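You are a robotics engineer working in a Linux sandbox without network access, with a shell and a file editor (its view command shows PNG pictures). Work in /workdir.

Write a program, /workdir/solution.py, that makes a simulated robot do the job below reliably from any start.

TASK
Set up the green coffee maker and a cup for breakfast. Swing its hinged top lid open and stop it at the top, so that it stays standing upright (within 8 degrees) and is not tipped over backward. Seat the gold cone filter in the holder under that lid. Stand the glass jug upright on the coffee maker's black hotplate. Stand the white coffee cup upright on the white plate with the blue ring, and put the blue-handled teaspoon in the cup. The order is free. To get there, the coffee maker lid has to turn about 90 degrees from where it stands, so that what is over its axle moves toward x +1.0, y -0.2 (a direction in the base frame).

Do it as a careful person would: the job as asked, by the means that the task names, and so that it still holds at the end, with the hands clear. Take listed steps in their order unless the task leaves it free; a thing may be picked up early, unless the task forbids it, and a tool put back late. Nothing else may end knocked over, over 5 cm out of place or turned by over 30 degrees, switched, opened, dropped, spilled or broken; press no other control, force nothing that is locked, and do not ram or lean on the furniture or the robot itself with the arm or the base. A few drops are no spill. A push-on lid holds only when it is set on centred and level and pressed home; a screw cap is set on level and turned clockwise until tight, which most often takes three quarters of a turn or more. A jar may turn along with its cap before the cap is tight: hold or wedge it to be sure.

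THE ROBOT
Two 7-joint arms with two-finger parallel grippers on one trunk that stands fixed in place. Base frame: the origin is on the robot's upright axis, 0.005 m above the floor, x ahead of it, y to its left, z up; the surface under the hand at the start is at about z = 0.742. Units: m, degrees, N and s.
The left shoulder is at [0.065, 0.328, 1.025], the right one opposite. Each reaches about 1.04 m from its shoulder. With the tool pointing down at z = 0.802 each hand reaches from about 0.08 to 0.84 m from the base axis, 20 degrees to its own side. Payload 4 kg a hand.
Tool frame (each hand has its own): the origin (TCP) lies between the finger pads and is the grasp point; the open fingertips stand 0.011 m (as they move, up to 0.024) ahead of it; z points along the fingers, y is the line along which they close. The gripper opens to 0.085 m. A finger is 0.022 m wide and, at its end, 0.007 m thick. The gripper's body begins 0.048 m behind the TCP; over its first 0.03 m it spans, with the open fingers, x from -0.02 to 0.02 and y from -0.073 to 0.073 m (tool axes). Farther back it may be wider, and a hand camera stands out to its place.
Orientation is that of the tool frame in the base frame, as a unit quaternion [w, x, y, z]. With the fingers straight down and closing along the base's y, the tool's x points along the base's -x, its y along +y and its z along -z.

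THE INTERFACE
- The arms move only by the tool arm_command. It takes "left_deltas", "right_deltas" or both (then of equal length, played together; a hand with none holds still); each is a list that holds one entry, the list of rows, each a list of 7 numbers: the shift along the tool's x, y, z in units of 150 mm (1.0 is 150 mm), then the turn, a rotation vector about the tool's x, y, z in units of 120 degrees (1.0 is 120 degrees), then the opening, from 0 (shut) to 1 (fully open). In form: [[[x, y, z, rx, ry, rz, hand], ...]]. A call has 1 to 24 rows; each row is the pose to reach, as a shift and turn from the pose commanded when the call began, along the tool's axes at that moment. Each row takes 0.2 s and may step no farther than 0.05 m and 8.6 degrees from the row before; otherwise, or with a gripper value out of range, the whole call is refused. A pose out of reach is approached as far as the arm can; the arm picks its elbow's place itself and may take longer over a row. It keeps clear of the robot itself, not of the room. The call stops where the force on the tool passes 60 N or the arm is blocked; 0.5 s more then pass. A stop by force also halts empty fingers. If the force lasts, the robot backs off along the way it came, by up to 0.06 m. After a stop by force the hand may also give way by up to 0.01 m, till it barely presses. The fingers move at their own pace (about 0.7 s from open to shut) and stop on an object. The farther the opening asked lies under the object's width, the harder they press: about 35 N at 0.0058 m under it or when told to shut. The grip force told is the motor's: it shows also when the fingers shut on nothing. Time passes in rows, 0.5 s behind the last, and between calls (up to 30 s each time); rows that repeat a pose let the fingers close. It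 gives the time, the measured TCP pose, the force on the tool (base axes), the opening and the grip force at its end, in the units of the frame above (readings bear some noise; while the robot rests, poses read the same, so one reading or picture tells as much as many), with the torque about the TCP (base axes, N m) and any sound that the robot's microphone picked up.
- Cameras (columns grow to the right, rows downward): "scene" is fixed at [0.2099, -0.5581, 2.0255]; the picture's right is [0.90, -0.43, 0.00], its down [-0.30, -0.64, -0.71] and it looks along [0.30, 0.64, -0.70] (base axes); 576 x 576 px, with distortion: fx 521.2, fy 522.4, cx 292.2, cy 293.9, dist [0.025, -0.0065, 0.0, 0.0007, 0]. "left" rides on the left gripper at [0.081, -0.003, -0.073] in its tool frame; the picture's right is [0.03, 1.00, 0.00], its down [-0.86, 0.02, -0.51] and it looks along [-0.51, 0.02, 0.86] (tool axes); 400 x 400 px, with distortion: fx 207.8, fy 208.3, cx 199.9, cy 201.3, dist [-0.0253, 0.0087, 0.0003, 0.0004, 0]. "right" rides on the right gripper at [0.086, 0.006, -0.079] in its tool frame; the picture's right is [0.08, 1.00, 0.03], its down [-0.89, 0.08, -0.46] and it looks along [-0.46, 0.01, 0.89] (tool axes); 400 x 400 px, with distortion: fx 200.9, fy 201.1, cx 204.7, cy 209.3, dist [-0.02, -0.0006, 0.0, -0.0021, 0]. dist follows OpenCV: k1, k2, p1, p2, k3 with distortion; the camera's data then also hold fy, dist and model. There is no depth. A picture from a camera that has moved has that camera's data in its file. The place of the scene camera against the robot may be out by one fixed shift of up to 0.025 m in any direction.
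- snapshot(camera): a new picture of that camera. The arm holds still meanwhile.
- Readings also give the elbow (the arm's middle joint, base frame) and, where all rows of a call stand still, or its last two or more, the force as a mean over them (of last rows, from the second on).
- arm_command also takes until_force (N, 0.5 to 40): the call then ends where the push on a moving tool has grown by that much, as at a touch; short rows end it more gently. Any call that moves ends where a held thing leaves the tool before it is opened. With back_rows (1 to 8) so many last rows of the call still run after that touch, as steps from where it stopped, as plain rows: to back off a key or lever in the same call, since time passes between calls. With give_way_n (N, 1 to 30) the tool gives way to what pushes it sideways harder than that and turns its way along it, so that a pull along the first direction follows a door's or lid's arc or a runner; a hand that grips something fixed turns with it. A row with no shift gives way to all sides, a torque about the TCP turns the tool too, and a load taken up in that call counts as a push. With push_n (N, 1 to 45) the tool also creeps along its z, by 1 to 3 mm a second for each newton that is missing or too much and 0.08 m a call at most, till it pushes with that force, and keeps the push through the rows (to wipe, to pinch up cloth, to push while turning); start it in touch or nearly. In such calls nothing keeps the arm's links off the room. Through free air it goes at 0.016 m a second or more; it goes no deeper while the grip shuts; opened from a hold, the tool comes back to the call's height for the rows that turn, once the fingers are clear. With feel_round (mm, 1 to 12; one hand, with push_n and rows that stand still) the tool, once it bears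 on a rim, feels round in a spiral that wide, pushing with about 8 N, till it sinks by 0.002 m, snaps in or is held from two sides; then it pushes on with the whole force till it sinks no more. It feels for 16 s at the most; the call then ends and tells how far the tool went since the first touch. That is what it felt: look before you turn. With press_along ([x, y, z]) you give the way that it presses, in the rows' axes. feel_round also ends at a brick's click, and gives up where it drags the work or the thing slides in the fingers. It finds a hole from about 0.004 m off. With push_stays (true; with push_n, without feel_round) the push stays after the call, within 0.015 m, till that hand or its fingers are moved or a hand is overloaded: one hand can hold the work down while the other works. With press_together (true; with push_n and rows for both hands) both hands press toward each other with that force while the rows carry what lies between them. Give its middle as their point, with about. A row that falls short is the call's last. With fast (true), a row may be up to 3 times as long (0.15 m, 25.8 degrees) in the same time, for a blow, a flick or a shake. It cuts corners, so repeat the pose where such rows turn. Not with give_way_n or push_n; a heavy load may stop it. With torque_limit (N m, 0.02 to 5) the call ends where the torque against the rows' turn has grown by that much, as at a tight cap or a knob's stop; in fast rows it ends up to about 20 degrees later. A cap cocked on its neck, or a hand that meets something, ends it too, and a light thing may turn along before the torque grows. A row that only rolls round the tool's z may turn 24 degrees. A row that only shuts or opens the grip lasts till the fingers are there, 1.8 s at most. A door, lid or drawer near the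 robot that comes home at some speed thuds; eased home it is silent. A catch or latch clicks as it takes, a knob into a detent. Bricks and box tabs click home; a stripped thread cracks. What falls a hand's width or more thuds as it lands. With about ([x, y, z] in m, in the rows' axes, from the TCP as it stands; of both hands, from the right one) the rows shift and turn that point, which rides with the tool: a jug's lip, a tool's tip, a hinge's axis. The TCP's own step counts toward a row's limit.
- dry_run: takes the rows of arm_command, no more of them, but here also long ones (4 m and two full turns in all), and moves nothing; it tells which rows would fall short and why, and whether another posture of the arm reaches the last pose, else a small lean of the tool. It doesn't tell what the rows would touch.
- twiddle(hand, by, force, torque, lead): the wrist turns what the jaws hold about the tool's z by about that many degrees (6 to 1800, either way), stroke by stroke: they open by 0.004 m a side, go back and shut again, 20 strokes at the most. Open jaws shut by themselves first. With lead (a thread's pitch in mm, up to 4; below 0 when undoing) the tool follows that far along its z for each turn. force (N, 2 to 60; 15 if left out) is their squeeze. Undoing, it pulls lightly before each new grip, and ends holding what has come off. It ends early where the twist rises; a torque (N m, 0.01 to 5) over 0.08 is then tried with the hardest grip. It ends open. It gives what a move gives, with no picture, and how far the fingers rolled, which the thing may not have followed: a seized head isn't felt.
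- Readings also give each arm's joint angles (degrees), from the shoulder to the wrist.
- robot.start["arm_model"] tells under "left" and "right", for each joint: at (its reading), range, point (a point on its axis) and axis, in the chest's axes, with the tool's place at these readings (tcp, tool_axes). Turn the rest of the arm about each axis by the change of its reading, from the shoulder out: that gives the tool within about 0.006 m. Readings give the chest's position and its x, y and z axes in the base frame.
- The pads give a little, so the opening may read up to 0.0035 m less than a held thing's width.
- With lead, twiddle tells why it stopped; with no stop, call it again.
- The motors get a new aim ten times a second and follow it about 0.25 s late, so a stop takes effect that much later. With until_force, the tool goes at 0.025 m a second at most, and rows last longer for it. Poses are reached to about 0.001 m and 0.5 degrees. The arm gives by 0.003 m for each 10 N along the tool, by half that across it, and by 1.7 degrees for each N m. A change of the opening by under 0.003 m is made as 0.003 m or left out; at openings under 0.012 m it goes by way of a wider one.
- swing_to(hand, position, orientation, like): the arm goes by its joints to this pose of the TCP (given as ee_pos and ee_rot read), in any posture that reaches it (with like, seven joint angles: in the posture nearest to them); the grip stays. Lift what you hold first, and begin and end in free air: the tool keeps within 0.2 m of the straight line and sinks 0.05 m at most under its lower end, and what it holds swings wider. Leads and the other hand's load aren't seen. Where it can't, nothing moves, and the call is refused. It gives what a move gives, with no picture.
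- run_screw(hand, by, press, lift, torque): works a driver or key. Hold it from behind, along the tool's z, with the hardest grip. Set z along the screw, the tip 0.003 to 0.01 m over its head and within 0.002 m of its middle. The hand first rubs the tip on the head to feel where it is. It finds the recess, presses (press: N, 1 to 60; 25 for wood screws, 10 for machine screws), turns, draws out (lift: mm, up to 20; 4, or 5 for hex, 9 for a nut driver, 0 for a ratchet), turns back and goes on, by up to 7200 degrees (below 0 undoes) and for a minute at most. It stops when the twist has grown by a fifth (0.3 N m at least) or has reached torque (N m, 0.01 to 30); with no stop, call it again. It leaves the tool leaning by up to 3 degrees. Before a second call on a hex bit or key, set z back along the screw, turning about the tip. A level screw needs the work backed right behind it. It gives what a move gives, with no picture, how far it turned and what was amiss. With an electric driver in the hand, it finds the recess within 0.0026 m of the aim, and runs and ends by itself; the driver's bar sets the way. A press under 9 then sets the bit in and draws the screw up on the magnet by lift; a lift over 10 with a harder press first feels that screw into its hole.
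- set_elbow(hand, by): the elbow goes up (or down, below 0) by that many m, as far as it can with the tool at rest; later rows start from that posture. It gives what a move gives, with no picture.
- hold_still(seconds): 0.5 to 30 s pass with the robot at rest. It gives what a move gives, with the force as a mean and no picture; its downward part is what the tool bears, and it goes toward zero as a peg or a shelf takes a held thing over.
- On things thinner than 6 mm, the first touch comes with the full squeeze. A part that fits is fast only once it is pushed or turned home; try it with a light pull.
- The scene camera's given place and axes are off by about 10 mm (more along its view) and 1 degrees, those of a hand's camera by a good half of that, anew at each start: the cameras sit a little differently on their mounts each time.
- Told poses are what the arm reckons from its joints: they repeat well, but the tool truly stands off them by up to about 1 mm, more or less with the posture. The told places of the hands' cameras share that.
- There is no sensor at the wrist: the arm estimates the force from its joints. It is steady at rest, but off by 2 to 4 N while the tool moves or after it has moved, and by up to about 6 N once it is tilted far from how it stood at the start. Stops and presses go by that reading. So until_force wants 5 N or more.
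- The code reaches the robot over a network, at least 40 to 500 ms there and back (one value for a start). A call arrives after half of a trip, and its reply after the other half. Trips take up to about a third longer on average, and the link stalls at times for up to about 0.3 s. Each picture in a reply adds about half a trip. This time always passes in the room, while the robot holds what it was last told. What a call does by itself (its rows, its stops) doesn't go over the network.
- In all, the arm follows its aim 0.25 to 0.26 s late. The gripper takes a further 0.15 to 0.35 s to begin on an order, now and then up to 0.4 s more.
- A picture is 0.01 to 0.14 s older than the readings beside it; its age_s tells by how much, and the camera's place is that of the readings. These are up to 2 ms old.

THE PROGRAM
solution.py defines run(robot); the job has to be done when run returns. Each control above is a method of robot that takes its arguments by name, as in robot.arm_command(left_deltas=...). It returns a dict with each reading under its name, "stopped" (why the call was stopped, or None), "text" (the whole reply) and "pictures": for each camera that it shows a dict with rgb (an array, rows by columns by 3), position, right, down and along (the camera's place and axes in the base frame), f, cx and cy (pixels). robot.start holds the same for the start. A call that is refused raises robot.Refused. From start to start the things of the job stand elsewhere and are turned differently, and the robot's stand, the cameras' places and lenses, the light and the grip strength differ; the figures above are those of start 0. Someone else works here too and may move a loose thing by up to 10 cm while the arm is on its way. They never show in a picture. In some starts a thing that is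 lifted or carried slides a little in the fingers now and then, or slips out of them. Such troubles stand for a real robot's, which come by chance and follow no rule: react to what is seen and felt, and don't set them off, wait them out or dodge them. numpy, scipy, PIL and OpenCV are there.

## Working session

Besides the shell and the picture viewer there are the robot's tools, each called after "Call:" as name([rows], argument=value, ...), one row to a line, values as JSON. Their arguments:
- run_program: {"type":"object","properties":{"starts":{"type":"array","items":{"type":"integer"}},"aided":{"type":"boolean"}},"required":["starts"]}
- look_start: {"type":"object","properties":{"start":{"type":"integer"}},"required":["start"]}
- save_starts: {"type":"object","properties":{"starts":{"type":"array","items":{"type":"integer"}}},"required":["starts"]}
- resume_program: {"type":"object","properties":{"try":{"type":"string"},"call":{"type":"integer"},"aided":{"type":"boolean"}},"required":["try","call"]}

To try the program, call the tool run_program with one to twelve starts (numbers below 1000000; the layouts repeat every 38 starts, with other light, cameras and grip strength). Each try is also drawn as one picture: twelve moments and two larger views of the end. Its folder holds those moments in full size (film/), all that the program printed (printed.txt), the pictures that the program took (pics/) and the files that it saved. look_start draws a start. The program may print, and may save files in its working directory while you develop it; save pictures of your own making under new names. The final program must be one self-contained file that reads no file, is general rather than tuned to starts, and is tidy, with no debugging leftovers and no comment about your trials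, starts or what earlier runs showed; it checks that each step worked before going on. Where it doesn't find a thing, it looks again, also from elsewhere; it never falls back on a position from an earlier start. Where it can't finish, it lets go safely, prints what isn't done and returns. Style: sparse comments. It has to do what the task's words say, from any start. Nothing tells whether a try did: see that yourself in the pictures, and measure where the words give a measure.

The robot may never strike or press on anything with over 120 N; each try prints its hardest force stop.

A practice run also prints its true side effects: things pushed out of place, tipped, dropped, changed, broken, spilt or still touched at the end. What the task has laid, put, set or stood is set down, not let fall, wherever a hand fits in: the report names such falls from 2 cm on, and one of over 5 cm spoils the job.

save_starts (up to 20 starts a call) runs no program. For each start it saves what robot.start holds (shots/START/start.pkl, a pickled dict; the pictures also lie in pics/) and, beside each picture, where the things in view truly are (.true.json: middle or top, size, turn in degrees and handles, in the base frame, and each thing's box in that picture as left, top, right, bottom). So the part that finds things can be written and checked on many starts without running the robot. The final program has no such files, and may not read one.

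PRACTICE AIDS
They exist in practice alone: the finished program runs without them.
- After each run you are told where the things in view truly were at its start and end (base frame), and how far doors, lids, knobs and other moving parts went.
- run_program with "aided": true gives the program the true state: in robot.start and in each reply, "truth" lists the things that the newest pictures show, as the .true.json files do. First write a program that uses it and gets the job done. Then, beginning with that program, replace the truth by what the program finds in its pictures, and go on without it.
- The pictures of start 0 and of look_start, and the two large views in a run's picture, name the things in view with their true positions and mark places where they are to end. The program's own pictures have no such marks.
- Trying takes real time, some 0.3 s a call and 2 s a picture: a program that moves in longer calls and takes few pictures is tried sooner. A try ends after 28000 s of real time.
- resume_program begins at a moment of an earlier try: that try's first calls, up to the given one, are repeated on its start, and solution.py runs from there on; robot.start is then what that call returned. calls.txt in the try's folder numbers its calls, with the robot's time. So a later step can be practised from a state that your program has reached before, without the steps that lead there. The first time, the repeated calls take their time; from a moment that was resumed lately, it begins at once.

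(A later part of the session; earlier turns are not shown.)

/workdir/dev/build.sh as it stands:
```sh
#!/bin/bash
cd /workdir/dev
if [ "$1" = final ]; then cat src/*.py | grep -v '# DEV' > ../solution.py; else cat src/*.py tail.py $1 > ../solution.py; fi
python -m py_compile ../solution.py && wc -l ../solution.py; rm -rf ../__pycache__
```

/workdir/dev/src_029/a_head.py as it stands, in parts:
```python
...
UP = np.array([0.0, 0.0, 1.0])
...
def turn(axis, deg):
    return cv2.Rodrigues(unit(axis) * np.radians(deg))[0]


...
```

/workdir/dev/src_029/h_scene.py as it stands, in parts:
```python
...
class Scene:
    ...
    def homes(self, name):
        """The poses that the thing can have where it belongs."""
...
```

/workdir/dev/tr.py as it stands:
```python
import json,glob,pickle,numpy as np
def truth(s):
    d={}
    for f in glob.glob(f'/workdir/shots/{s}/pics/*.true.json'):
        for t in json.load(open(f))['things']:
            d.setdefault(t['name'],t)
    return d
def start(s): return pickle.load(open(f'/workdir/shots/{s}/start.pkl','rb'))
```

```bash
cd /workdir; sed -n 1319,1575p solution.py; cat dev/tail.py; grep -n "DEV" dev/src/*.py
```

```text
class Scene:
    SURE, LIKELY = 0.55, 0.35
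    LOOSE = ("plate", "jug", "filter", "cup", "spoon")
    TIPPED = {"jug": (34, 96), "filter": (70,), "cup": (62, 86)}

    def __init__(self):
        self.things, self.unsure, self.safe_spots = {}, {"maker", "lid", *self.LOOSE}, []
        self.level, self.lid_angle = 0.9, 0.0  # a kitchen worktop's usual height, until it is measured

    def grounds(self, views, name):
        others = {other: thing for other, thing in self.things.items() if other != name}
        return [backdrop(view, others) for view in views if view.camera.tint is not None]

    def searched(self, name, grounds, tilts=()):
        grid, allowed = level_grid(self.level, STEP), 1
        if name != "maker":
            u, v, _ = np.moveaxis((grid - self.things["maker"].pose[0]) @ self.things["maker"].pose[1], -1, 0)
            front, back, left = (-0.34, 0.26, 0.29) if name in self.LOOSE else (0.1, 0.29, -0.1)
            allowed = (front < u) & (u < back) & (-0.41 < v) & (v < left)
        size = self.things["plate"].size if name in ("plate", "cup", "spoon") and "plate" in self.things else 1.0
        found = search(name, size, grounds, grid, allowed, tilts)
        return max(found, key=lambda thing: thing.support + thing.score - 0.25 * self.clashes(name, thing))

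    def clashes(self, name, thing):
        solids = [solid for other in self.things.keys() - {name} for solid in solids_of(other, self.things[other]).values()]
        return name == "spoon" and clearance(placed(balls_of(name, thing), thing.pose), solids) < -0.015

    def homes(self, name):
        """The poses that the thing can have where it belongs."""
        maker, upright = self.things["maker"], turn(UP, yaw_of(self.things[name].pose))
        if name in ("jug", "filter"):
            return [(in_maker(maker, 0, 0, HOTPLATE_HEIGHT if name == "jug" else HOLDER_SEAT), upright)]
        if name == "cup" and "plate" in self.things:
            middle = self.things["plate"].pose[0] + UP * PLATE_FLOOR * self.things["plate"].size
            return [(middle + off, upright) for off in (0, *circle(0.018, 0, 6), *circle(0.035, 0, 12))]
        if name == "spoon" and "cup" in self.things:
            return [spoon_pose(self.things["cup"], 0.015, 0.007, azimuth, 48) for azimuth in range(0, 360, 15)]
        return []

    def fits(self, name, grounds):
        """Fits where the thing was, where it belongs, and anywhere on the worktop: upright, propped up or tipped."""
        known = self.things.get(name)
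        if known:
            kept = fit(name, known, grounds, freedoms_at(known.pose))
            turned = fit(name, spun(name, kept, grounds), grounds, freedoms_at(known.pose)) if name in ROUND else kept
            yield turned if turned.support > kept.support + 0.04 else kept
            homes = [fit(name, Thing(pose=pose, size=known.size), grounds, freedoms_at(pose), (6, 3))
                     for pose in self.homes(name)]
            yield from sorted(homes, key=lambda thing: -thing.support)[:1]
        found = self.searched(name, grounds)
        yield found
        if name in WAYS:
            yield fit(name, found, grounds, FREE, (6, 5, 4, 3))
        if name in self.TIPPED:
            yield self.searched(name, grounds, self.TIPPED[name])

    def held_fits(self, name, grounds, grip):
        """Fits of a held thing: as it was taken, then sagged and swivelled between the pads."""
        thing = self.things[name]
        p, R = compose(thing.pose, grip)
        for swivel, sag in itertools.product((0, 8, -8, 16, -16), (0, 0.006)):
            pose = compose((p - sag * UP, R @ turn([0, 1, 0], swivel)), inverse(grip))
            yield fit(name, Thing(pose=pose, size=thing.size), grounds, sliding(grip), (8, 6, 4, 3))

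    def best_of(self, fits):
        """An earlier fit stands unless a later one is clearly better."""
        best = None
        for found in fits:
            if best is None or found.support > max(best.support + 0.1, 0.45):
                best = found
            if best.support > self.SURE:
                break
        return best

    def update(self, views, names):
        for name in names:
            if name == "lid":
                self.update_lid(views)
            else:
                self.update_thing(views, name)

    def update_thing(self, views, name):
        known, best = self.things.get(name), self.best_of(self.fits(name, self.grounds(views, name)))
        if best.support < self.LIKELY:
            self.unsure.add(name)
            return
        self.unsure.discard(name)
        if name != "maker":
            self.things[name] = best
        elif known is None or len(views) > 5 or differs(best.pose, known.pose, 0.008, 4):
            self.things[name] = best
            self.set_lid(self.lid_angle)

    def drop(self, name):
        thing = self.things[name]
        thing.pose = at(thing.pose[0], self.level), turn(UP, yaw_of(thing.pose))
        self.unsure.add(name)

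    def set_lid(self, angle):
        self.lid_angle = angle
        self.things["lid"] = Thing(pose=lid_pose(self.things["maker"], angle), size=1.0)

    def update_lid(self, views):
        maker, grounds = self.things["maker"], self.grounds(views, "lid")
        lids = [Thing(pose=lid_pose(maker, angle), size=1.0) for angle in range(0, 101, 5)]
        best = max((fit("lid", lid, grounds, HINGED, (6, 3)) for lid in lids), key=lambda lid: lid.support)
        self.unsure.add("lid")
        if best.support > self.LIKELY:
            self.unsure.discard("lid")
            self.set_lid(float(np.degrees(rotvec(maker.pose[1].T @ best.pose[1])[1])))

    def done(self, name):
        if self.unsure & {name, GOALS[name][0]}:
            return False
        if name == "lid":
            return abs(self.lid_angle - 90) < 5
        pose, base = self.things[name].pose, self.things[GOALS[name][0]]
        if name == "spoon":
            bowl = pose[0] + 0.35 * SPOON_LENGTH * base.size * pose[1][:, 0]
            return apart(bowl, base.pose[0]) < 0.022 and bowl[2] - base.pose[0][2] < 0.04 and tilt_of(base.pose) < 8
        home, leeway = self.homes(name)[0][0], 0.025 if name == "cup" else 0.012
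        return apart(pose[0], home) < leeway and abs(pose[0][2] - home[2]) < 0.005 and tilt_of(pose) < 6


def freedoms_at(pose):
    return LEVEL if tilt_of(pose) < 0.1 else FREE


GOALS = {"jug": ("maker", "the jug is to stand on the hotplate"), "lid": ("maker", "the lid is to stand upright"),
         "filter": ("maker", "the filter is to sit in its holder"), "cup": ("plate", "the cup is to stand on the plate"),
         "spoon": ("cup", "the spoon is to be in the cup")}


# ---------------------------------------------------------------- the job

class Job:
    REST = {"left": (np.array([0.30, 0.36, 1.25]), tool_frame(-35, 55)),
            "right": (np.array([0.33, -0.36, 1.25]), tool_frame(40, 55))}
    # Places to look from: hand, point in the maker's frame, azimuth and lean. The last shows the raised lid.
    VANTAGES = [("left", (-0.21, 0.16, 0.26), -80, 30), ("left", (-0.22, 0.19, 0.27), -50, 70),
                ("right", (-0.1, -0.32, 0.27), 75, 30), ("right", (-0.04, -0.25, 0.27), 10, 35),
                ("right", (-0.12, -0.3, 0.27), 25, 68), ("right", (-0.08, -0.2, 0.42), 38, 100)]
    WATCHED = ("maker", "lid", *Scene.LOOSE)
    AFTER = {"filter": "lid", "spoon": "cup"}

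    def __init__(self, robot):
        self.body, self.scene = Body(robot), Scene()
        self.things, self.planner = self.scene.things, Planner(self.body, self.scene)
        self.plan, self.trail = None, []

    def rest(self, hands=HANDS):
        for hand in hands:
            for _ in range(3):
                with contextlib.suppress(Failed):
                    if not differs(self.body.pose(hand), self.REST[hand], 0.02, 8) or self.planner.go(hand, self.REST[hand]):
                        break
                self.body.move(hand, [shifted(backed(self.body.pose(hand), 0.04), 0.04 * UP)], 0.01, until_force=8)

    def glance(self):
        return [self.body.view(camera) for camera in CAMERAS]

    def tour(self, vantages, stray=0.0):
        """Views from the vantages, or from near them, with the hands that are free."""
        views = []
        for hand, stops in itertools.groupby(vantages, lambda vantage: vantage[0]):
            if self.plan and self.plan.hand == hand:
                continue
            for _, point, azimuth, lean in stops:
                for spread in (stray, 0.02, 0.03, 0.04, 0.05):
                    off = self.planner.random.uniform(-spread, spread, 4)
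                    pose = point + off[:3], tool_frame(azimuth + 300 * off[3], lean)
                    if self.planner.go(hand, compose(self.things["maker"].pose, pose)):
                        views.append(self.body.view(hand))
                        break
            self.rest([hand])
        return views

    def find_maker(self):
        """Looks from the resting places, then higher and lower; returns the views taken."""
        views = [self.body.view(camera, self.body.robot.start) for camera in CAMERAS]
        for lean in (0, -15, 15):
            for hand in HANDS:
                self.planner.go(hand, compose(self.REST[hand], (np.zeros(3), turn([0, 1, 0], lean))))
            views += self.glance()
            with contextlib.suppress(Failed):
                self.scene.level = calibrate(views, self.scene.level)
                self.scene.update(views, ["maker"])
            if "maker" in self.things:
                return views
        raise Failed("the coffee maker is not found")

    def survey(self):
        scene = self.scene
        views = self.find_maker() + self.tour(self.VANTAGES[:-1])
        scene.level = calibrate(views, scene.level)
        self.things.clear()
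        scene.update(views, ["maker"])
        self.require("maker")
        scene.update(views, ["bottle", "roll", *scene.LOOSE, "maker", "lid"])
        if scene.unsure.intersection(self.WATCHED):
            self.look(self.WATCHED)
        scene.safe_spots = [self.things[name].pose[0] for name in ("plate", "jug", "filter") if name in self.things]

    def look(self, needed):
        """Brings the scene up to date, looking from elsewhere too if a needed thing is not made out."""
        scene, views = self.scene, self.glance()
        names = [name for name in self.WATCHED if not (self.trail and name in (self.plan.name, "lid"))]
        scene.update(views, names)
        for stray in (0.0, 0.05):
            if scene.unsure.intersection(needed):
                scene.update(self.tour(self.VANTAGES, stray) + self.glance(), names)
        return views

    def require(self, *names):
        for name in self.scene.unsure.intersection(names):
            raise Stuck(f"the {name} is not made out")

    def open_lid(self):
        body, scene = self.body, self.scene
        if scene.lid_angle > 90:
            raise Stuck("it is tipped over backward")
        plan = self.planner.lift_lid()
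        if plan is None:
            raise Stuck("no arm can follow it")
        body.grip(plan.hand, 0)
        self.approach(plan, plan.arc)
        scene.unsure.add("lid")
        if body.move(plan.hand, plan.arc[:1], 0.01, until_force=8):
            raise Failed("the fingers meet something on the way")
        if body.move(plan.hand, plan.arc[1:], 0.012, until_force=20):
            raise Failed("the fingers meet too much resistance")
        scene.set_lid(plan.angle)

    def approach(self, plan, poses):
        self.planner.travel(plan.hand, plan.posture)
        if not self.planner.can_follow(plan, poses):
            raise Failed("the arm has come in a posture that cannot go on")
        self.plan = plan

    def confirm(self, planned):
        """Looks whether everything is still where it was when the plan was made."""
        scene, name = self.scene, self.plan.name
        scene.update(self.glance(), ["maker", *scene.LOOSE])
        for other, pose in planned.items():
            if apart(self.things[other].pose[0], pose[0]) > 0.012:
                raise Failed(f"the {other} has been moved")
        thing = self.things[name]
        if self.plan.part == "wall":
            thing.pose = thing.pose[0], aligned(planned[name][1], thing.pose[1][:, 2])
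        if name in scene.unsure or differs(thing.pose, planned[name], 0.012, 8):
            raise Failed("it is no longer as it was")

    def close_in(self, plan):
        """Reaches for the thing in stages, seeing each time that it is still there."""
        name, hand = plan.name, plan.hand
        planned = {other: thing.pose for other, thing in self.things.items()}
        self.body.grip(hand, plan.opening)


# ---- development logging
import pickle, builtins, time, traceback
_LOG = open('log.txt', 'w'); _SHOTS = []; _TRUTH = {}; _J = []
_NM = {'jug': 'coffee jug', 'filter': 'coffee filter', 'cup': 'coffee cup', 'spoon': 'teaspoon', 'plate': 'side plate'}
def _log(*a): builtins.print('%6.1f' % (_J[0].body.reading['time'] if _J else 0), *a, file=_LOG, flush=True)
def print(*a): _log('!!', *a); builtins.print('%.0f' % _J[0].body.reading['time'], *a)
def _wrap(cls, name, after):
    old = getattr(cls, name)
    def new(s, *a, **k):
        T = time.process_time(); r = old(s, *a, **k); after(s, r, time.process_time() - T, *a, **k); return r
    setattr(cls, name, new)
_view = Body.view
def _newview(s, camera, reply=None):
    reply = reply or s.robot.snapshot(camera=camera); v = _view(s, camera, reply)
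    for t in reply.get('truth') or []:
        o = _TRUTH.get(t['name']); j = _J[0]
        if o and t['name'] in _NM.values() and (np.linalg.norm(np.subtract(o['centre'], t['centre'])) > .003 or abs(o['tilt'] - t['tilt']) > 1): _log('   TRUE', t['name'], t['centre'], t['yaw'], t['tilt'], t['foot_top_z'][0])
        _TRUTH[t['name']] = t
    v.number = len(_SHOTS)
    _SHOTS.append(dict(vars(v), rgb=v.rgb.astype(np.uint8), cam=camera, truth=dict(_TRUTH), tag='%.0f' % s.reading['time'], hands={h: (s.pose(h), s.width(h)) for h in HANDS}))
    return v
Body.view = _newview
def _err(n, t):
    if n == 'maker' and 'coffee maker hotplate' in _TRUTH: return '%.0f' % (1000 * np.linalg.norm(t.pose[0] + UP * .03 - _TRUTH['coffee maker hotplate']['top']))
    if _NM.get(n) not in _TRUTH: return ''
    c = {'jug': (.0245, 0, .07), 'filter': (0, 0, .054), 'cup': (.0145, 0, .0285), 'spoon': (0, 0, .004), 'plate': (0, 0, .011)}[n]
    return '%.0f' % (1000 * np.linalg.norm(t.pose[0] + t.size * t.pose[1] @ c - _TRUTH[_NM[n]]['centre']))
def _upd(s, r, T, views, names):
    _SHOTS[views[-1].number]['things'] = {k: Thing(**vars(t)) for k, t in s.things.items()}; _SHOTS[views[-1].number]['level'] = s.level
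    _log('see', '%d-%d' % (views[0].number, views[-1].number), ' '.join('%s%s %.2f e%s%s' % (n[:3], '?' * (n in s.unsure), s.last[n].support, _err(n, s.things[n]), ' t%.0f' % tilt_of(s.things[n].pose) if tilt_of(s.things[n].pose) > .1 else '') if n in s.things else n + ' NONE %.2f' % s.last[n].support for n in names), '%.1fs' % T)
_wrap(Scene, 'update', _upd)
_wrap(Scene, 'update_lid', lambda s, r, T, v: _log('lid', round(s.lid_angle, 1), 'sup %.2f' % s.last['lid'].support, 'true', _TRUTH.get('coffee maker lid', {}).get('now'), '%.1fs' % T))
_wrap(Planner, 'carry', lambda s, r, T, n, *a: _log('plan', n, r and (r.hand, round(r.route.cost, 1), np.degrees(r.posture).round().tolist()), '%.1fs' % T))
def _snd(b): return [v for k, v in b.reading.items() if ('sound' in k or 'heard' in k) and v] or ''
_wrap(Body, 'move', lambda b, r, T, h, poses, *a, **k: _log(' move', h[0], np.round(b.pose(h)[0], 4).tolist(), 'off %.1f' % (1000 * np.linalg.norm(b.pose(h)[0] - poses[-1][0])), 'F', b.reading[h + '_ft_force'], 'w', b.width(h), k.get('until_force', ''), (r or '')[:90].split('):')[-1][:40], _snd(b)))
_wrap(Body, 'grip', lambda b, r, T, h, o: _log(' grip', h[0], o, r, _snd(b)))
_wrap(Body, 'swing', lambda b, r, T, h, g: (not r or np.abs(b.joints(h) - g).max() > .3) and _log(' swing', h[0], r, np.degrees(b.joints(h) - g).round(), b.reading['stopped']))
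_wrap(Job, '__init__', lambda s, *a: _J.append(s))
_fit = fit
def fit(name, thing, grounds, freedoms, reaches=(4, 3, 2)):
    r = _fit(name, thing, grounds, freedoms, reaches)
    if reaches[0] == 8: _log('held', name, 'sup %.2f' % r.support, 'mm %.1f deg %.1f' % (1000 * np.linalg.norm(r.pose[0] - thing.pose[0]), np.degrees(angle_between(r.pose[1], thing.pose[1]))), 'e', _err(name, thing), '>', _err(name, r))
    return r
_run = run
_SW = []
class _Spy:
    def __init__(s, r): s._r = r
    def __getattr__(s, k): return getattr(s._r, k)
    def swing_to(s, **k):
        before = _J[0].body.reading; keep = lambda r: {a: b for a, b in r.items() if a not in ('pictures', 'truth', 'arm_model')}
        try: r = s._r.swing_to(**k)
        except Exception as e: _SW.append((keep(before), k, str(e))); raise
        _SW.append((keep(before), k, keep(r))); return r
def run(robot):
    try: _run(_Spy(robot))
    finally: pickle.dump(_SHOTS, open('shots.pkl', 'wb')); pickle.dump(_SW, open('swings.pkl', 'wb'))
dev/src/e2_find.py:120:    thing.seen = len(rows)  # DEV
dev/src/f_body.py:80:        print('ROWS', hand, self.arms[hand].has_elbow_up(postures[-1]), np.degrees(self.joints(hand)).round(), np.degrees(postures[-1]).round())  # DEV
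dev/src/h_scene.py:88:        vars(self).setdefault("last", {})[name] = best  # DEV
dev/src/h_scene.py:112:        self.last["lid"] = best  # DEV
dev/src/i_job.py:272:            import traceback; traceback.print_exc()  # DEV
```

```bash
cd /workdir/dev; ls; echo; cat lib.py; echo ------; cat mix2.py; echo ------; cat par2.sh; echo -----; cat drop.py; echo ----; cat ed.py; cat ../runs/029_start190936/pics/255_right.json | head -c 700
```

```text
a.png
a.txt
b.txt
base0.py
base2.txt
build.sh
drop.py
e1.py
e2.py
e3.py
e4.py
e5.py
ed.py
ends.png
ends.py
final_024.py
final_029.py
fitik.py
held0.pkl
held1.pkl
last.py
lib.py
m.png
mix.py
mix2.py
mont.py
o.txt
o0.txt
o1.txt
o2.txt
par.sh
par2.sh
r0.pkl
r1.pkl
rel.pkl
replay.py
rp.sh
s.txt
s1.txt
s2.txt
sh.py
sim.py
sim2.py
src
src_013
src_019
src_020
src_025
src_029
src_old
t1.py
t10.py
t11.py
t12.py
t12b.py
t13.py
t14.py
t15.py
t16.py
t17.py
t18.py
t19.py
t2.py
t20.py
t21.py
t22.py
t23.py
t23b.py
t24.py
t25.py
t26.py
t3.py
t30.py
t31.py
t32.py
t33.py
t34.py
t35.py
t4.py
t5.py
t6.py
t7.py
t8.py
t9.py
tail.py
tr.py
vis.py

import glob,pickle
for f in sorted(glob.glob('/workdir/dev/src/*.py')): exec(compile(open(f).read(),f,'exec'))
def from_quat(q): return Rot.from_quat([q[1],q[2],q[3],q[0]]).as_matrix()
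def load_old(run):
    S=pickle.load(open(run+'/shots.pkl','rb')); M={k:np.zeros(6) for k in ('left','right','scene')}
    V=[]
    for s in S:
        c=s['cam']; l=s['last']
        V.append(View(s,c,M[c]) if c=='scene' else View(s,c,M[c],(np.array(l[c+'_ee_pos']),from_quat(l[c+'_ee_rot'])),l[c+'_grip_width']))
    return V
import os,builtins,io,contextlib
def load(run):
    run='/workdir/runs/'+run
    S=pickle.load(open(run+'/shots.pkl','rb')); M={k:Thing(name=k,mount=np.zeros(6),tint=None) for k in ('left','right','scene')}
    V=[]
    for s in S:
        v=View.__new__(View); vars(v).update(s); v.rgb=v.rgb.astype(np.float32); v.camera=M[v.cam]; v.maps=None; V.append(v)
        for h,(pose,w) in v.hands.items():
            if h!=v.cam: v.hide_balls(placed(hand_balls(w),pose))
    f=run+'/cal2.pkl'
    if not os.path.exists(f):
        n=[v.tag in('start','survey') for v in V].index(False)
        z=calibrate(V[:n],.9)
        pickle.dump((M,z),open(f,'wb'))
    m,z=pickle.load(open(f,'rb'))
    for k in M: vars(M[k]).update(vars(m[k]))
    return V,z
RUNS=[os.path.basename(os.path.dirname(f)) for f in sorted(glob.glob('/workdir/runs/0[01][71]_start*/shots.pkl'))]
def true_things(v):
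    t=v.truth; o={}; sc=t['side plate']['size'][0]/.183 if 'side plate' in t else 1
    h=t.get('coffee maker hotplate'); l=t.get('coffee maker lid')
    if h and l:
        o['maker']=standing(np.array(h['top'])-UP*.03,bearing(np.array(l['pivot'])-h['top']),lid=l['now'],size=1)
        o['lid']=Thing(pose=lid_pose(o['maker'],l['now']),size=1)
    for n,k in (('jug','coffee jug'),('filter','coffee filter'),('cup','coffee cup'),('plate','side plate'),('spoon','teaspoon')):
        x=t.get(k)
        if not x or x['tilt']>3: continue
        p=at(x['centre'],x['centre'][2]-x['size'][2]/2); s=x['size']
        if n in('jug','cup'): p=p-heading(x['yaw'])*(s[0]-s[1])/2*(.9 if n=='cup' else 1)
        o[n]=standing(p,x['yaw'],size=sc if n in('cup','plate','spoon') else 1)
    return o
from mont import montage
def show(g,name,t,size=450,reach=3):
    v=g.view; sp,no,de,i,o=outline(g,name,t); m=edge_matches(g,name,t,reach)
    al=v.project(t.pose[0]+t.size*LOOKS[name].corners@t.pose[1].T); lo,hi=np.clip(al.min(0),0,len(v.rgb)),np.clip(al.max(0),0,len(v.rgb)); c=(lo+hi)/2; w=(hi-lo).max()*1.15+12; k=size/w
    im=np.clip(cv2.warpAffine(v.rgb,np.array([[k,0,size/2-k*c[0]],[0,k,size/2-k*c[1]]]),(size,size),flags=cv2.INTER_CUBIC)*1.2,0,255).astype(np.uint8)
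    if len(m):
        play=.8+.001*v.focal[0]/np.median(de)
        for s,n,r in zip(sp,no,m):
            a=((s-c)*k+size/2).astype(int).tolist(); b=((s+n*r[0]*play-c)*k+size/2).astype(int).tolist()
            col=(0,0,255) if r[1]<.4 else (0,255,255) if abs(r[0])<.9 else (255,0,0)
            cv2.circle(im,a,2,col,-1)
            if r[1]>=.4: cv2.line(im,a,b,col,1)
    return im
def standing(place, yaw=0.0, **more):
    return Thing(pose=(np.asarray(place, float), turn(UP, yaw)), **more)
def load2(run):
    """views of a run of the full program, with the final camera corrections"""
    V=[]
    for s in pickle.load(open('/workdir/runs/'+run+'/shots.pkl','rb')):
        v=View.__new__(View); vars(v).update(s); v.rgb=v.rgb.astype(np.float32); v.maps=None; V.append(v)
    return V
------
# cup and spoon at mixed places (also swapped, also displaced), bottle and roll as seen in runs
from sim import *
J=pickle.load(open('rel.pkl','rb'))
def mixed(seed):
    rng=np.random.default_rng(seed)
    while True:
        j=setup(int(rng.integers(38)),None); m=j.things['maker']; o=J[rng.integers(len(J))]
        if min(o['roll'][1],o['bottle'][1])<.5: continue
        for n in ('roll','bottle'): j.things[n].pose=compose(m.pose,o[n][0])
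        old={n:j.things.pop(n) for n in ('cup','spoon')}
        for n,t in old.items():
            S=[s for k,x in j.things.items() for s in solids_of(k,x).values()]
            for _ in range(30):
                p,R=J[rng.integers(len(J))][n if rng.random()<.5 else {'cup':'spoon','spoon':'cup'}[n]][0]
                p=p+[*rng.normal(0,.012,2),0]+(rng.random()<.3)*heading(rng.uniform(0,360))*rng.uniform(.03,.1)
                pose=compose(m.pose,(p,turn(UP,rng.uniform(0,360))))
                if clearance(placed(balls_of(n,t),pose),S)>.012 and p[1]>-.29: t.pose=pose; j.things[n]=t; break
        if all(n in j.things for n in old): return j
if __name__=='__main__':
  for seed in eval(sys.argv[1]):
    j=mixed(seed); T=time.time(); m=j.things['maker']
    info={n:(*np.round(compose(inverse(m.pose),j.things[n].pose)[0][:2],2).tolist(),round(yaw_of(j.things[n].pose)-yaw_of(m.pose))) for n in ('cup','spoon','bottle','roll')}
    for n in ('jug','filter'): j.things[n].pose=j.scene.homes(n)[0][0],m.pose[1]@turn(UP,125)
    ok,out=play(j,['lid','cup','spoon']); print(seed,'ok' if ok else 'FAIL',' '.join(out),'%.0fs'%(time.time()-T),'' if ok else (np.round(m.pose[0][:2],2).tolist(),info),flush=True)
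------
#!/bin/bash
export OMP_NUM_THREADS=1 OPENBLAS_NUM_THREADS=1
cd /workdir/dev; (python mix2.py "($1)[0::2]" > s1.txt 2>&1 & python mix2.py "($1)[1::2]" > s2.txt 2>&1; wait); cat s1.txt s2.txt | sort -n > s.txt; wc -l < s.txt; grep -c FAIL s.txt
-----

# ---- development: lets each thing fall once, to exercise the recovery
_lead = Job.lead; _DROPS = {'filter': .36, 'cup': .7, 'spoon': .95}
def _droplead(s, poses, step, **g):
    n = s.plan.name
    if step == 0.02 and n in _DROPS and s.plan.route.onto:
        path = between(s.things[n].pose, poses, 0.005, 5)
        k = int(np.random.default_rng().uniform(.6 if n == 'spoon' else .22, _DROPS.pop(n)) * len(path))
        s.body.move(s.plan.hand, [compose(p, s.plan.grip) for p in path[k % 3:k + 1:3]], 0.02)
        s.things[n].pose = path[k]
        _log('DROP', n, np.round(path[k][0] - UP * s.scene.level, 3), k / len(path))
        s.body.grip(s.plan.hand, s.plan.width + 0.005); s.body.move(s.plan.hand, [shifted(s.body.pose(s.plan.hand), UP * .01)])
        s.trail = []; s.scene.drop(n); s.body.grip(s.plan.hand, s.plan.opening)
        raise Failed('dropped for the test')
    return _lead(s, poses, step, **g)
Job.lead = _droplead
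----
def sub(f,a,b):
    import glob
    f,=glob.glob('/workdir/dev/src/'+f+'*.py')
    s=open(f).read(); assert s.count(a)==1,(f,a,s.count(a)); open(f,'w').write(s.replace(a,b))
def cut(f,a,b,new):
    import glob
    f,=glob.glob('/workdir/dev/src/'+f+'*.py')
    s=open(f).read(); assert s.count(a)==1,(f,a,s.count(a)); i=s.index(a); j=s.index(b,i+1) if b else len(s); open(f,'w').write(s[:i]+new+s[j:])
{"position": [0.3214, -0.3725, 1.3591], "right": [0.6793, -0.7338, 0.0034], "down": [-0.6233, -0.5794, -0.5251], "along": [0.3873, 0.3546, -0.851], "f": 207.8, "cx": 198.0, "cy": 198.4, "fy": 207.5, "dist": [-0.0535, 0.011, -0.0013, 0.0008, 0], "model": "radial", "age_s": 0.03}
```

```bash
cd /workdir; cat dev/sim.py; echo -----; cat dev/mix.py; sed -n 335,412p solution.py; sed -n 816,958p solution.py
```

```text
# offline planner check on the true layouts, with a thing displaced
from lib import *
from tr import *
import time,sys
class R0:
    Refused=KeyError
    def __init__(s,i): s.start=start(i)
def setup(i,rng):
    j=Job(R0(i)); t=truth(i); th=true_things(Thing(truth=t)); j.things.update(th); m=th['maker']; j.scene.level=m.pose[0][2]; j.scene.unsure=set()
    x=t.get('kitchen roll'); j.things['roll']=standing(at(x['centre'],j.scene.level) if x else in_maker(m,.225,-.17,0),size=1)
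    x=t.get('washing-up liquid cap'); j.things['bottle']=standing(at(x['centre'],j.scene.level) if x else in_maker(m,.22,-.27,0),size=1)
    for h in HANDS: j.body.reading[h+'_joint angles']=np.degrees(j.body.arms[h].postures(j.REST[h],Arm.SEEDS[1])[0])
    j.scene.safe_spots=[th[n].pose[0] for n in('plate','jug','filter') if n in th]
    return j
def displace(j,name,rng,tilt=0):
    t=j.things[name]; m=j.things['maker']
    load=balls_of(name,t) if name!='plate' else np.array([(*(heading(a)[:2]*.082*t.size),.012,.01) for a in range(0,360,15)]+[(*(heading(a)[:2]*.045),.012,.03) for a in range(0,360,60)])
    S=[s for k,x in j.things.items() if k!=name for s in solids_of(k,x).values()]
    for _ in range(200):
        pose=(t.pose[0]+heading(rng.uniform(0,360))*rng.uniform(.03,.1),turn(UP,rng.uniform(-40,40))@t.pose[1])
        if tilt:
            h,R=stances_of(name,t.size,(tilt,))[rng.integers(1,25)]; pose=(pose[0]+UP*h,R@turn(UP,rng.uniform(0,360) if name=='filter' else 0 if tilt<40 else rng.choice([-62,62])))
        u,v,_=(pose[0]-m.pose[0])@m.pose[1]
        if clearance(placed(load,pose),S)>.01 and u>-.26 and -.28<v<.16: t.pose=pose; return
def play(j,names=GOALS):
    out=[]
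    def transfer(plan,routes):
        take=compose(j.things[plan.name].pose,plan.grip); z=take[1][:,2]
        out.append('%s%s%d/%d'%(plan.name[0].upper()+{.028:'rim',FULL_OPEN:'w'}.get(plan.opening,''),plan.hand[0],bearing(z),np.degrees(np.arccos(-z[2])))); j.things[plan.name].pose=plan.route.landing[-1]
    j.transfer=transfer; j.rake=lambda p:(out.append('slide'),transfer(p,None))
    for rnd in range(2):
      for n in names:
        if n=='lid':
            if rnd: continue
            p=j.planner.lift_lid(); out.append('L'+(p.hand[0] if p else ' NOLID')); j.scene.set_lid(90); continue
        for _ in range(3):
            if j.scene.done(n) or (n=='spoon' and not j.scene.done('cup')): break
            try: j.put(n)
            except Failed as e: out.append('NO-'+n); break
    return all(j.scene.done(n) for n in names),out
if __name__=='__main__':
  for i in eval(sys.argv[1]):
    for name in sys.argv[2].split(','):
      rng=np.random.default_rng(i+100*int(sys.argv[3])); j=setup(i,rng); T=time.time()
      if any(n not in j.things for n in j.scene.LOOSE): print(i,'incomplete'); break
      name,_,tilt=name.partition(':')
      if name!='none': displace(j,name,rng,int(tilt or 0))
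      l=compose(inverse(j.things['maker'].pose),j.things[name].pose) if name!='none' else None
      ok,out=play(j); print(i,name,'ok' if ok else 'FAIL',' '.join(out),'%.0fs'%(time.time()-T),l and (np.round(l[0][:2],2).tolist(),round(yaw_of(l) if not tilt else bearing(l[1][:,2]))),flush=True)
-----
# offline planner check on layouts mixed from the known ones
from sim import *
J=[setup(i,None) for i in range(38)]
REL=[{n:compose(inverse(j.things['maker'].pose),j.things[n].pose) for n in Scene.LOOSE} for j in J]
def load_of(name,t): return balls_of(name,t) if name!='plate' else np.array([(*(heading(a)[:2]*.082*t.size),.012,.01) for a in range(0,360,15)]+[(*(heading(a)[:2]*.045),.012,.03) for a in range(0,360,60)])
def mixed(seed):
    rng=np.random.default_rng(seed)
    while True:
        j=setup(int(rng.integers(38)),None); m=j.things['maker']; old={n:j.things.pop(n) for n in Scene.LOOSE}
        for n,t in old.items():
            S=[s for k,x in j.things.items() for s in solids_of(k,x).values()]
            for _ in range(30):
                p,R=REL[rng.integers(38)][n]
                pose=compose(m.pose,(p+[*rng.normal(0,.012,2),0],turn(UP,rng.uniform(0,360) if rng.random()<.6 else rng.normal(0,15))@R))
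                if clearance(placed(load_of(n,t),pose),S)>.008: t.pose=pose; j.things[n]=t; break
        if all(n in j.things for n in old): return j
if __name__=='__main__':
  for seed in eval(sys.argv[1]):
    j=mixed(seed); T=time.time(); m=j.things['maker']
    info={n:(*np.round(compose(inverse(m.pose),j.things[n].pose)[0][:2],2).tolist(),round(yaw_of(j.things[n].pose))) for n in WAYS}
    ok,out=play(j); print(seed,'ok' if ok else 'FAIL',' '.join(out),'%.0fs'%(time.time()-T),'' if ok else (np.round(m.pose[0],2),info),flush=True)
        return sorted(found, key=lambda q: np.linalg.norm(q - near) - 0.04 * min(self.slack(q), 30) - self.has_elbow_up(q))

    def follow(self, q, poses, spare):
        """The postures on a straight way through the poses, or None if it leaves less than the spare degrees."""
        track = [q]
        for pose in between(self.forward(q)[0], poses, 0.02, 5):
            q = self.settle(q, pose, 6)
            if q is None or self.slack(q) < spare or np.abs(q - track[-1]).max() > 0.3:
                return None
            track.append(q)
        return track


def hand_balls(width):
    """Balls (x, y, z, radius) that cover the hand in the tool frame; the pads come first."""
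    tip, gap = fingertip(width), width / 2
    balls = [(x, side * (gap + 0.004), tip - back, 0.004)
             for side in (-1, 1) for x in (-0.007, 0.007) for back in (0.004, 0.017, 0.03)]
    for side in (-1, 1):
        balls += [(0, side * (gap + 0.012), tip - 0.047, 0.017), (0, side * (0.035 + 0.6 * gap), -0.042, 0.016),
                  (0, side * (0.053 + 0.2 * gap), -0.066, 0.015), (0, side * (0.04 + 0.45 * gap), -0.088, 0.016),
                  (0, side * 0.018, -0.068, 0.022), (0.064, side * 0.03, -0.161, 0.021)]
    balls += [(0, 0, -0.1, 0.033), (0, 0, -0.13, 0.042), (0, 0, -0.17, 0.042), (0, 0, -0.21, 0.044),
              (0, 0, -0.26, 0.055), (0, 0, -0.31, 0.07), (0.085, 0, -0.102, 0.026), (0.055, 0, -0.118, 0.013),
              (-0.043, 0, -0.099, 0.02), (-0.043, 0, -0.115, 0.02)]
    return np.array(balls)


PADS = 12


def placed(balls, pose):
    return np.column_stack([pose[0] + balls[:, :3] @ pose[1].T, balls[:, 3]])


def link_balls(joints):
    t = np.linspace(0.2, 1, 6)[:, None]
    centres = np.vstack([joints[1] + (joints[3] - joints[1]) * t, joints[3] + (joints[5] - joints[3]) * t])
    return np.column_stack([centres, np.full(len(centres), 0.068)])


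def box(pose, low, high):
    middle, half = (np.array(high) + low) / 2, (np.array(high) - low) / 2

    def distance(points):
        out = np.abs((points - pose[0]) @ pose[1] - middle) - half
        return np.linalg.norm(np.maximum(out, 0), axis=1) + np.minimum(out.max(1), 0)
    return distance


def cone(pose, low, high, low_radius, high_radius):
    def distance(points):
        x, y, z = ((points - pose[0]) @ pose[1]).T
        side = np.hypot(x, y) - np.interp(z, [low, high], [low_radius, high_radius])
        end = np.maximum(low - z, z - high)
        return np.hypot(np.maximum(side, 0), np.maximum(end, 0)) + np.minimum(np.maximum(side, end), 0)
    return distance


def ring(pose, z, radius, thickness):
    def distance(points):
        local = (points - pose[0]) @ pose[1]
        return np.hypot(np.hypot(local[:, 0], local[:, 1]) - radius, local[:, 2] - z) - thickness
    return distance


def joined(a, b):
    return lambda points: np.minimum(a(points), b(points))


def cloud(balls):
    return lambda points: (np.linalg.norm(points[:, None] - balls[:, :3], axis=2) - balls[:, 3]).min(1)


def clearance(balls, solids):
    return min((solid(balls[:, :3]) - balls[:, 3]).min() for solid in solids)


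# ---------------------------------------------------------------- moving the robot

class Body:
    def __init__(self, robot):
        self.robot, self.reading = robot, robot.start
        chest = np.array(robot.start["chest position"])
        self.arms = {h: Arm(robot.start["arm_model"][h], chest, robot.start["chest axes"]) for h in HANDS}
        self.opening = {h: self.width(h) for h in HANDS}
        self.cameras = {name: Thing(name=name, mount=np.zeros(6), tint=None) for name in CAMERAS}

    def pose(self, hand):
        w, x, y, z = self.reading[hand + "_ee_rot"]
        return np.array(self.reading[hand + "_ee_pos"], float), Rot.from_quat([x, y, z, w]).as_matrix()

    def joints(self, hand):
        return np.radians(self.reading[hand + "_joint angles"])

    def width(self, hand):
        return float(self.reading[hand + "_grip_width"])

    def balls(self, hand, q=None):
        pose, joints, _ = self.arms[hand].forward(self.joints(hand) if q is None else q)
        return np.vstack([placed(hand_balls(self.width(hand)), pose), link_balls(joints)])

    def view(self, camera, reply=None):
        view = View((reply or self.robot.snapshot(camera=camera))["pictures"][camera], self.cameras[camera])
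        for hand in HANDS:
            if hand == camera:
                view.hide_fingers(self.pose(hand), self.width(hand))
            else:
                view.hide_balls(self.balls(hand))
        return view

    def send(self, hand, steps, **guard):
        opening = float(np.clip(self.opening[hand] / FULL_OPEN, 0, 1))
        rows = [[*map(float, step), opening] for step in steps]
        self.reading = self.robot.arm_command(**{hand + "_deltas": [rows]}, **guard)
        return self.reading["stopped"]

    def move(self, hand, poses, step=0.03, degrees=7, **guard):
        """Straight through the poses; returns why it stopped short, or None."""
        path = between(self.pose(hand), poses, step, degrees)
        for first in range(0, len(path), 24):
            p0, R0 = self.pose(hand)
            if first and np.linalg.norm(p0 - path[first - 1][0]) > 0.012:
                return "fell short"
            steps = [[*(R0.T @ (p - p0) / 0.15), *(np.degrees(rotvec(R0.T @ R)) / 120)] for p, R in path[first:first + 24]]
            stopped = self.send(hand, steps, **guard)
            if stopped:
                return stopped
        return "fell short" if np.linalg.norm(self.pose(hand)[0] - path[-1][0]) > 0.012 else None

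    def grip(self, hand, opening):
        self.opening[hand] = opening
        self.send(hand, np.zeros((4, 6)))
        return self.width(hand)

    def swing(self, hand, goal):
        """By the joints to a posture, in pieces short enough to keep to the checked way."""
        start = self.joints(hand)
        count = int(np.abs(goal - start).max() / 0.9) + 1
        for k in range(count):
            postures = [start + (goal - start) * (k + t) / count for t in (0.25, 0.5, 0.75, 1)]
            stopped = self.swing_piece(hand, postures)
            if stopped or (k < count - 1 and np.abs(self.joints(hand) - postures[-1]).max() > 0.7):
                return False
        return True

    def swing_piece(self, hand, postures):
        """swing_to keeps to a posture only if its elbow is over the tool, so others are reached by rows."""
        poses = [self.arms[hand].forward(q)[0] for q in postures]
        if self.arms[hand].has_elbow_up(postures[-1]):
            x, y, z, w = Rot.from_matrix(poses[-1][1]).as_quat().tolist()
            with contextlib.suppress(self.robot.Refused):
                self.reading = self.robot.swing_to(hand=hand, position=poses[-1][0].tolist(), orientation=[w, x, y, z],
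                                                   like=np.degrees(postures[-1]).tolist())
                return self.reading["stopped"]
        return self.move(hand, poses, 0.04, 8)


class Planner:
    """Checks ways against the arm's limits and everything known to be in the room."""

    def __init__(self, body, scene):
        self.body, self.scene, self.things = body, scene, scene.things
        self.random, self.attempts = np.random.default_rng(0), collections.Counter()

    def whim(self, name):
        """A cost that leads to other plans once the same step has been attempted repeatedly."""
        return self.random.uniform(0, max(self.attempts[name] - 2, 0) * 1.5)

    def solids(self, hand, skip=()):
        other = HANDS[hand == "left"]
        found = [cloud(self.body.balls(other)[PADS:] + [0, 0, 0, 0.03]),
                 box(ORIGIN, (-0.1, -0.06, 0), (0.03, 0.06, 2)), box(ORIGIN, (-0.15, -0.13, 1.43), (0.11, 0.13, 2))]
        for name, thing in self.things.items():
            if name not in skip:
                found += [solid for part, solid in solids_of(name, thing).items() if (name, part) not in skip]
        return found

    def hand_room(self, hand, poses, width, solids):
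        balls = np.array([placed(hand_balls(width), pose) for pose in poses])
        trunk = cone((self.body.arms[hand].points[1], np.eye(3)), -0.3, 0.07, 0.085, 0.085)
        above = balls[..., 2] - balls[..., 3] - self.scene.level
        return -1 if above.min() < -0.002 else min(above[:, PADS:].min(), clearance(balls.reshape(-1, 4), solids + [trunk]))

    def passes(self, hand, q, poses, solids, margin):
        """Whether the arm can go straight through the poses; plans are made with a margin of 1."""
        arm = self.body.arms[hand]
        postures = arm.follow(q, poses, 1 + 8 * margin)
        if postures is None:
            return False
        balls = np.vstack([link_balls(arm.forward(q)[1]) for q in postures[::-2]])
        return min(clearance(balls, solids), (balls[:, 2] - balls[:, 3]).min() - self.scene.level) > 0.012 * margin - 0.004

    def entry(self, hand, poses, solids):
        """A posture at the first pose from which the arm can follow the others."""
        for q in self.body.arms[hand].postures(poses[0], self.body.joints(hand)):
            if self.passes(hand, q, poses[1:], solids, 1):
                return q
        return None

    def swing_room(self, hand, a, b, solids):
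        """Least room on a swing, where less is asked for close to its ends."""
        arm, width = self.body.arms[hand], self.body.width(hand)
        count = int(np.abs(b - a).max() / 0.05) + 2
        states = [arm.forward(a + (b - a) * t) for t in np.linspace(0, 1, count)]
        tips = np.array([state[0][0] for state in states])
        wanted = np.minimum(0.02, 0.2 * np.minimum(*(np.linalg.norm(tips - tips[k], axis=1) for k in (0, -1))))
        balls = np.array([np.vstack([placed(hand_balls(width), pose), link_balls(joints)]) for pose, joints, _ in states])
        balls[..., 3] += wanted[:, None]
        balls = balls.reshape(-1, 4)
        own = self.hand_room(hand, [state[0] for state in states], width, [])
        return min(own, clearance(balls, solids), (balls[:, 2] - balls[:, 3]).min() - self.scene.level)

    def way(self, hand, goal):
        """Postures to swing through to the goal, found by growing random paths from both ends."""
        arm, start, solids = self.body.arms[hand], self.body.joints(hand), self.solids(hand)
        least = min(0.0, *(self.swing_room(hand, q, q, solids) - 0.001 for q in (start, goal)))

        def is_free(a, b):
            return self.swing_room(hand, a, b, solids) >= (least if any(q is start or q is goal for q in (a, b)) else 0)
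```

```bash
cd /workdir; sed -n 75,241p solution.py; cat dev/replay.py | head -40; ls runs/029_start190936/pics/*.png | xargs -n1 basename | head -30 | tr '\n' ' '
```

```text
# ---------------------------------------------------------------- cameras

class View:
    """A picture; all views of one camera share its mount correction (turn, shift) and its tint."""

    def __init__(self, picture, camera):
        self.camera, self.maps = camera, None
        self.rgb = np.asarray(picture["rgb"], np.float32)
        self.told_axes = np.array([picture[k] for k in ("right", "down", "along")], float)
        self.told_place = np.array(picture["position"], float)
        self.focal = np.array([picture["f"], picture.get("fy", picture["f"])])
        self.middle = np.array([picture["cx"], picture["cy"]])
        self.dist = np.array(picture.get("dist", np.zeros(5)), float)
        self.clear = np.ones(self.rgb.shape[:2], np.uint8)

    def hide_balls(self, balls):
        for pixel, depth, radius in zip(self.project(balls[:, :3]), self.depth(balls[:, :3]), balls[:, 3]):
            if depth > 0.08:
                cv2.circle(self.clear, pixel.astype(int).tolist(), int(radius * self.focal[0] / depth) + 2, 0, -1)

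    def hide_fingers(self, tool, width):
        p, R = tool
        tip, gap = fingertip(width), width / 2
        for side in (-1, 1):
            pad = itertools.product((-0.017, 0.017), (gap - 0.007, gap + 0.02), (tip + 0.004, tip - 0.045))
            link = itertools.product((-0.024, 0.024), (gap - 0.012, gap + 0.045), (tip - 0.036, -0.06))
            for corners in (pad, link):
                pixels = self.project(p + (np.array(list(corners)) * [1, side, 1]) @ R.T)
                cv2.fillConvexPoly(self.clear, cv2.convexHull(pixels.astype(np.int32)), 0)

    def frame(self):
        mount = self.camera.mount
        return cv2.Rodrigues(mount[:3])[0] @ self.told_axes, self.told_place + mount[3:] @ self.told_axes

    @property
    def place(self):
        return self.frame()[1]

    def depth(self, points):
        axes, place = self.frame()
        return (points - place) @ axes[2]

    def distort(self, x, y):
        k1, k2, p1, p2, k3 = self.dist
        r = np.minimum(x * x + y * y, 3.0)
        gain = 1 + r * (k1 + r * (k2 + r * k3))
        return np.stack([x * gain + 2 * p1 * x * y + p2 * (r + 2 * x * x),
                         y * gain + p1 * (r + 2 * y * y) + 2 * p2 * x * y], -1)

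    def project(self, points):
        axes, place = self.frame()
        q = (points - place) @ axes.T
        depth = np.maximum(q[..., 2], 1e-4)
        x, y = np.clip(q[..., 0] / depth, -9, 9), np.clip(q[..., 1] / depth, -9, 9)
        return self.distort(x, y) * self.focal + self.middle

    def rays(self, pixels):
        seen = (pixels - self.middle) / self.focal
        true = seen.copy()
        for _ in range(4):
            true += seen - self.distort(true[..., 0], true[..., 1])
        return np.concatenate([true, np.ones_like(true[..., :1])], -1) @ self.frame()[0]

    def on_level(self, pixels, z):
        rays, place = self.rays(pixels), self.place
        return place + rays * (z - place[2]) / rays[..., 2:]

    def sample(self, points, image=None):
        """Colours at a 2-D array of points, and whether each is in view."""
        pixels = self.project(points).astype(np.float32)
        image = self.rgb if image is None else image
        colours = cv2.remap(image, pixels, None, cv2.INTER_LINEAR, borderMode=cv2.BORDER_REPLICATE)
        return colours, cv2.remap(self.clear, pixels, None, cv2.INTER_NEAREST) > 0


def fingertip(width):
    """How far the fingertips stand ahead of the TCP."""
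    return float(np.interp(width, [0, 0.02, 0.04, 0.06, 0.075, 0.085], [0.024, 0.0235, 0.0215, 0.018, 0.0143, 0.011]))


def level_grid(z, step):
    """Points at one height over the area that the hands can work in."""
    x, y = np.meshgrid(np.arange(0.2, 0.95, step), np.arange(-0.42, 0.5, step))
    return np.stack([x, y, np.full_like(x, z)], -1)


def blur(image, sigma):
    return cv2.GaussianBlur(image, (0, 0), sigma)


def pick(image, pixels):
    x, y = np.round(pixels).astype(int).T
    return image[np.clip(y, 0, image.shape[0] - 1), np.clip(x, 0, image.shape[1] - 1)]


def texture_matches(views, z, reach):
    """Pairs of pixels that show the same bit of the speckled worktop."""
    step, half = 0.002, 12
    grid = level_grid(z, step)
    maps = []
    for view in views:
        rgb, clear = view.sample(grid)
        grey = np.log(rgb.mean(-1) + 10)
        band = blur(grey, 0.8) - blur(grey, 3.5)
        rough = blur(np.abs(band), 2.5)
        speckled = (clear & (rough > 0.02) & (rough < 0.2)).astype(np.float32)
        maps.append((band / (rough + 0.03) * clear, cv2.blur(speckled, (2 * half, 2 * half)) > 0.9))
    edge = half + reach
    spots = list(itertools.product(range(edge, grid.shape[0] - edge, 14), range(edge, grid.shape[1] - edge, 14)))
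    matches = []
    for i, j in itertools.combinations(range(len(views)), 2):
        if np.linalg.norm(views[i].told_place - views[j].told_place) < 0.005:
            continue
        (a, good_a), (b, good_b) = maps[i], maps[j]
        here, shifts = [], []
        for r, c in spots:
            if not (good_a[r, c] and good_b[r, c]):
                continue
            alike = cv2.matchTemplate(b[r - edge:r + edge + 1, c - edge:c + edge + 1],
                                      a[r - half:r + half + 1, c - half:c + half + 1], cv2.TM_CCOEFF_NORMED)
            _, best, _, (x, y) = cv2.minMaxLoc(alike)
            if best < 0.6 or min(x, y) == 0 or max(x, y) == 2 * reach:
                continue
            shift = [x - reach + peak_offset(*alike[y, x - 1:x + 2]), y - reach + peak_offset(*alike[y - 1:y + 2, x]), 0]
            alike[max(y - 3, 0):y + 4, max(x - 3, 0):x + 4] = 0
            if alike.max() < best - 0.25:
                here.append(grid[r, c])
                shifts.append(shift)
        if len(here) >= 4:
            here = np.array(here)
            matches.append((views[i], views[j], views[i].project(here), views[j].project(here + np.array(shifts) * step)))
    return matches


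def peak_offset(before, peak, after):
    return 0.5 * (after - before) / np.maximum(2 * peak - before - after, 1e-9)


def calibrate(views, z):
    """Corrects the cameras' mounts so that all views agree on the worktop; returns its height."""
    cameras = list({view.camera.name: view.camera for view in views}.values())
    mounts = [camera.mount for camera in cameras]
    spread = np.tile([0.012] * 3 + [0.006] * 3, len(mounts))
    for reach in (60, 6):
        matches = texture_matches(views, z, reach)
        if sum(len(m[2]) for m in matches) < 60:
            raise Failed("the worktop is not made out")

        def misfit(x):
            for k, mount in enumerate(mounts):
                mount[:] = x[6 * k:6 * k + 6]
            gaps = [(a.on_level(pa, x[-1]) - b.on_level(pb, x[-1]))[:, :2].ravel() for a, b, pa, pb in matches]
            gaps = np.concatenate(gaps) / 0.0007
            return np.concatenate([np.sign(gaps) * np.sqrt(np.log1p(gaps ** 2)), x[:-1] / spread])

        x = least_squares(misfit, np.append(np.concatenate(mounts), z), x_scale=0.01, max_nfev=40).x
        misfit(x)
        z = x[-1]
    for camera in cameras:
        colours = [pick(blur(view.rgb, 2), pixels)
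                   for a, b, pa, pb in matches for view, pixels in ((a, pa), (b, pb)) if view.camera is camera]
        camera.tint = np.median(np.log(np.vstack(colours) + 8), 0) if colours else None
    for view in views:
        view.maps = None
    return z


# replays the logged looks; prior = the state after the previous look
from lib import *
import sys,re
NM = {'jug': 'coffee jug', 'filter': 'coffee filter', 'cup': 'coffee cup', 'spoon': 'teaspoon', 'plate': 'side plate'}
C = {'jug': (.0245, 0, .07), 'filter': (0, 0, .054), 'cup': (.0145, 0, .0285), 'spoon': (0, 0, .004), 'plate': (0, 0, .011)}
def err(n,t,tr):
    x=tr.get(NM[n]); 
    return (1000*np.linalg.norm(t.pose[0]+t.size*t.pose[1]@C[n]-x['centre']), abs(tilt_of(t.pose)-x['tilt']), abs(wrap(yaw_of(t.pose)-x['yaw'],180)) if x['tilt']<5 and n!='plate' else 0) if x else (0,0,0)
def looks(run):
    for l in open('/workdir/runs/'+run+'/log.txt'):
        m=re.search(r'see (\d+)-(\d+) (.*)',l)
        if m: yield int(m[1]),int(m[2]),[n for n in NM if re.search(r'\b'+n[:3],m[3])]
if __name__=='__main__':
  mode=sys.argv[1]
  for run in sys.argv[2:]:
    V=load2(run); prev=None; cnt=0; out=[]
    for a,b,names in looks(run):
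        if b>130: break
        vs=V[a:b+1]
        if prev is not None and b>10:
          for n in names:
            s=Scene(); s.level=vs[-1].level; s.unsure=set(); s.things={k:Thing(**vars(t)) for k,t in vs[-1].things.items()}
            s.lid_angle=float(np.degrees(rotvec(s.things['maker'].pose[1].T@s.things['lid'].pose[1])[1]))
            if mode=='moved':
                if err(n,prev[n],vs[-1].truth)[0]<8: continue
                s.things[n]=prev[n]
            elif n not in ROUND: continue
            s.update(vs,[n]); e=err(n,s.things[n],vs[-1].truth); cnt+=1
            if n in s.unsure or e[0]>6.5 or e[1]>7 or e[2]>12: out.append('%d-%d %s%s %.2f e%.0f/%.0f/%.0f'%(a,b,n,'?'*(n in s.unsure),s.last[n].support,*e))
        prev=vs[-1].things
    print(run,cnt,'; '.join(out[:8]),len(out),flush=True)
000_left.png 000_right.png 000_scene.png 007_left.png 008_right.png 009_scene.png 012_left.png 014_left.png 019_right.png 023_right.png 027_right.png 036_left.png 037_right.png 038_scene.png 040_left.png 041_right.png 042_scene.png 044_left.png 045_right.png 046_scene.png 053_left.png 054_right.png 055_scene.png 063_left.png 064_right.png 065_scene.png 070_left.png 071_right.png 072_scene.png 074_left.png xargs: basename: terminated by signal 13
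```

```bash
cd /workdir/dev; cat > seed.py <<'E'

# ---- development: for resumed runs, jug and filter are looked for at their homes
_upd_thing = Scene.update_thing
def _seeded(s, views, name):
    if name in ('jug', 'filter') and name not in s.things:
        s.things[name] = Thing(pose=(np.zeros(3), turn(UP, 120)), size=1.0); s.things[name].pose = s.homes(name)[0]
    return _upd_thing(s, views, name)
Scene.update_thing = _seeded
_scene_init = Scene.__init__
def _si(s): _scene_init(s); s.lid_angle = 90.0
Scene.__init__ = _si
E
./build.sh seed.py
```

```text
1797 ../solution.py
```

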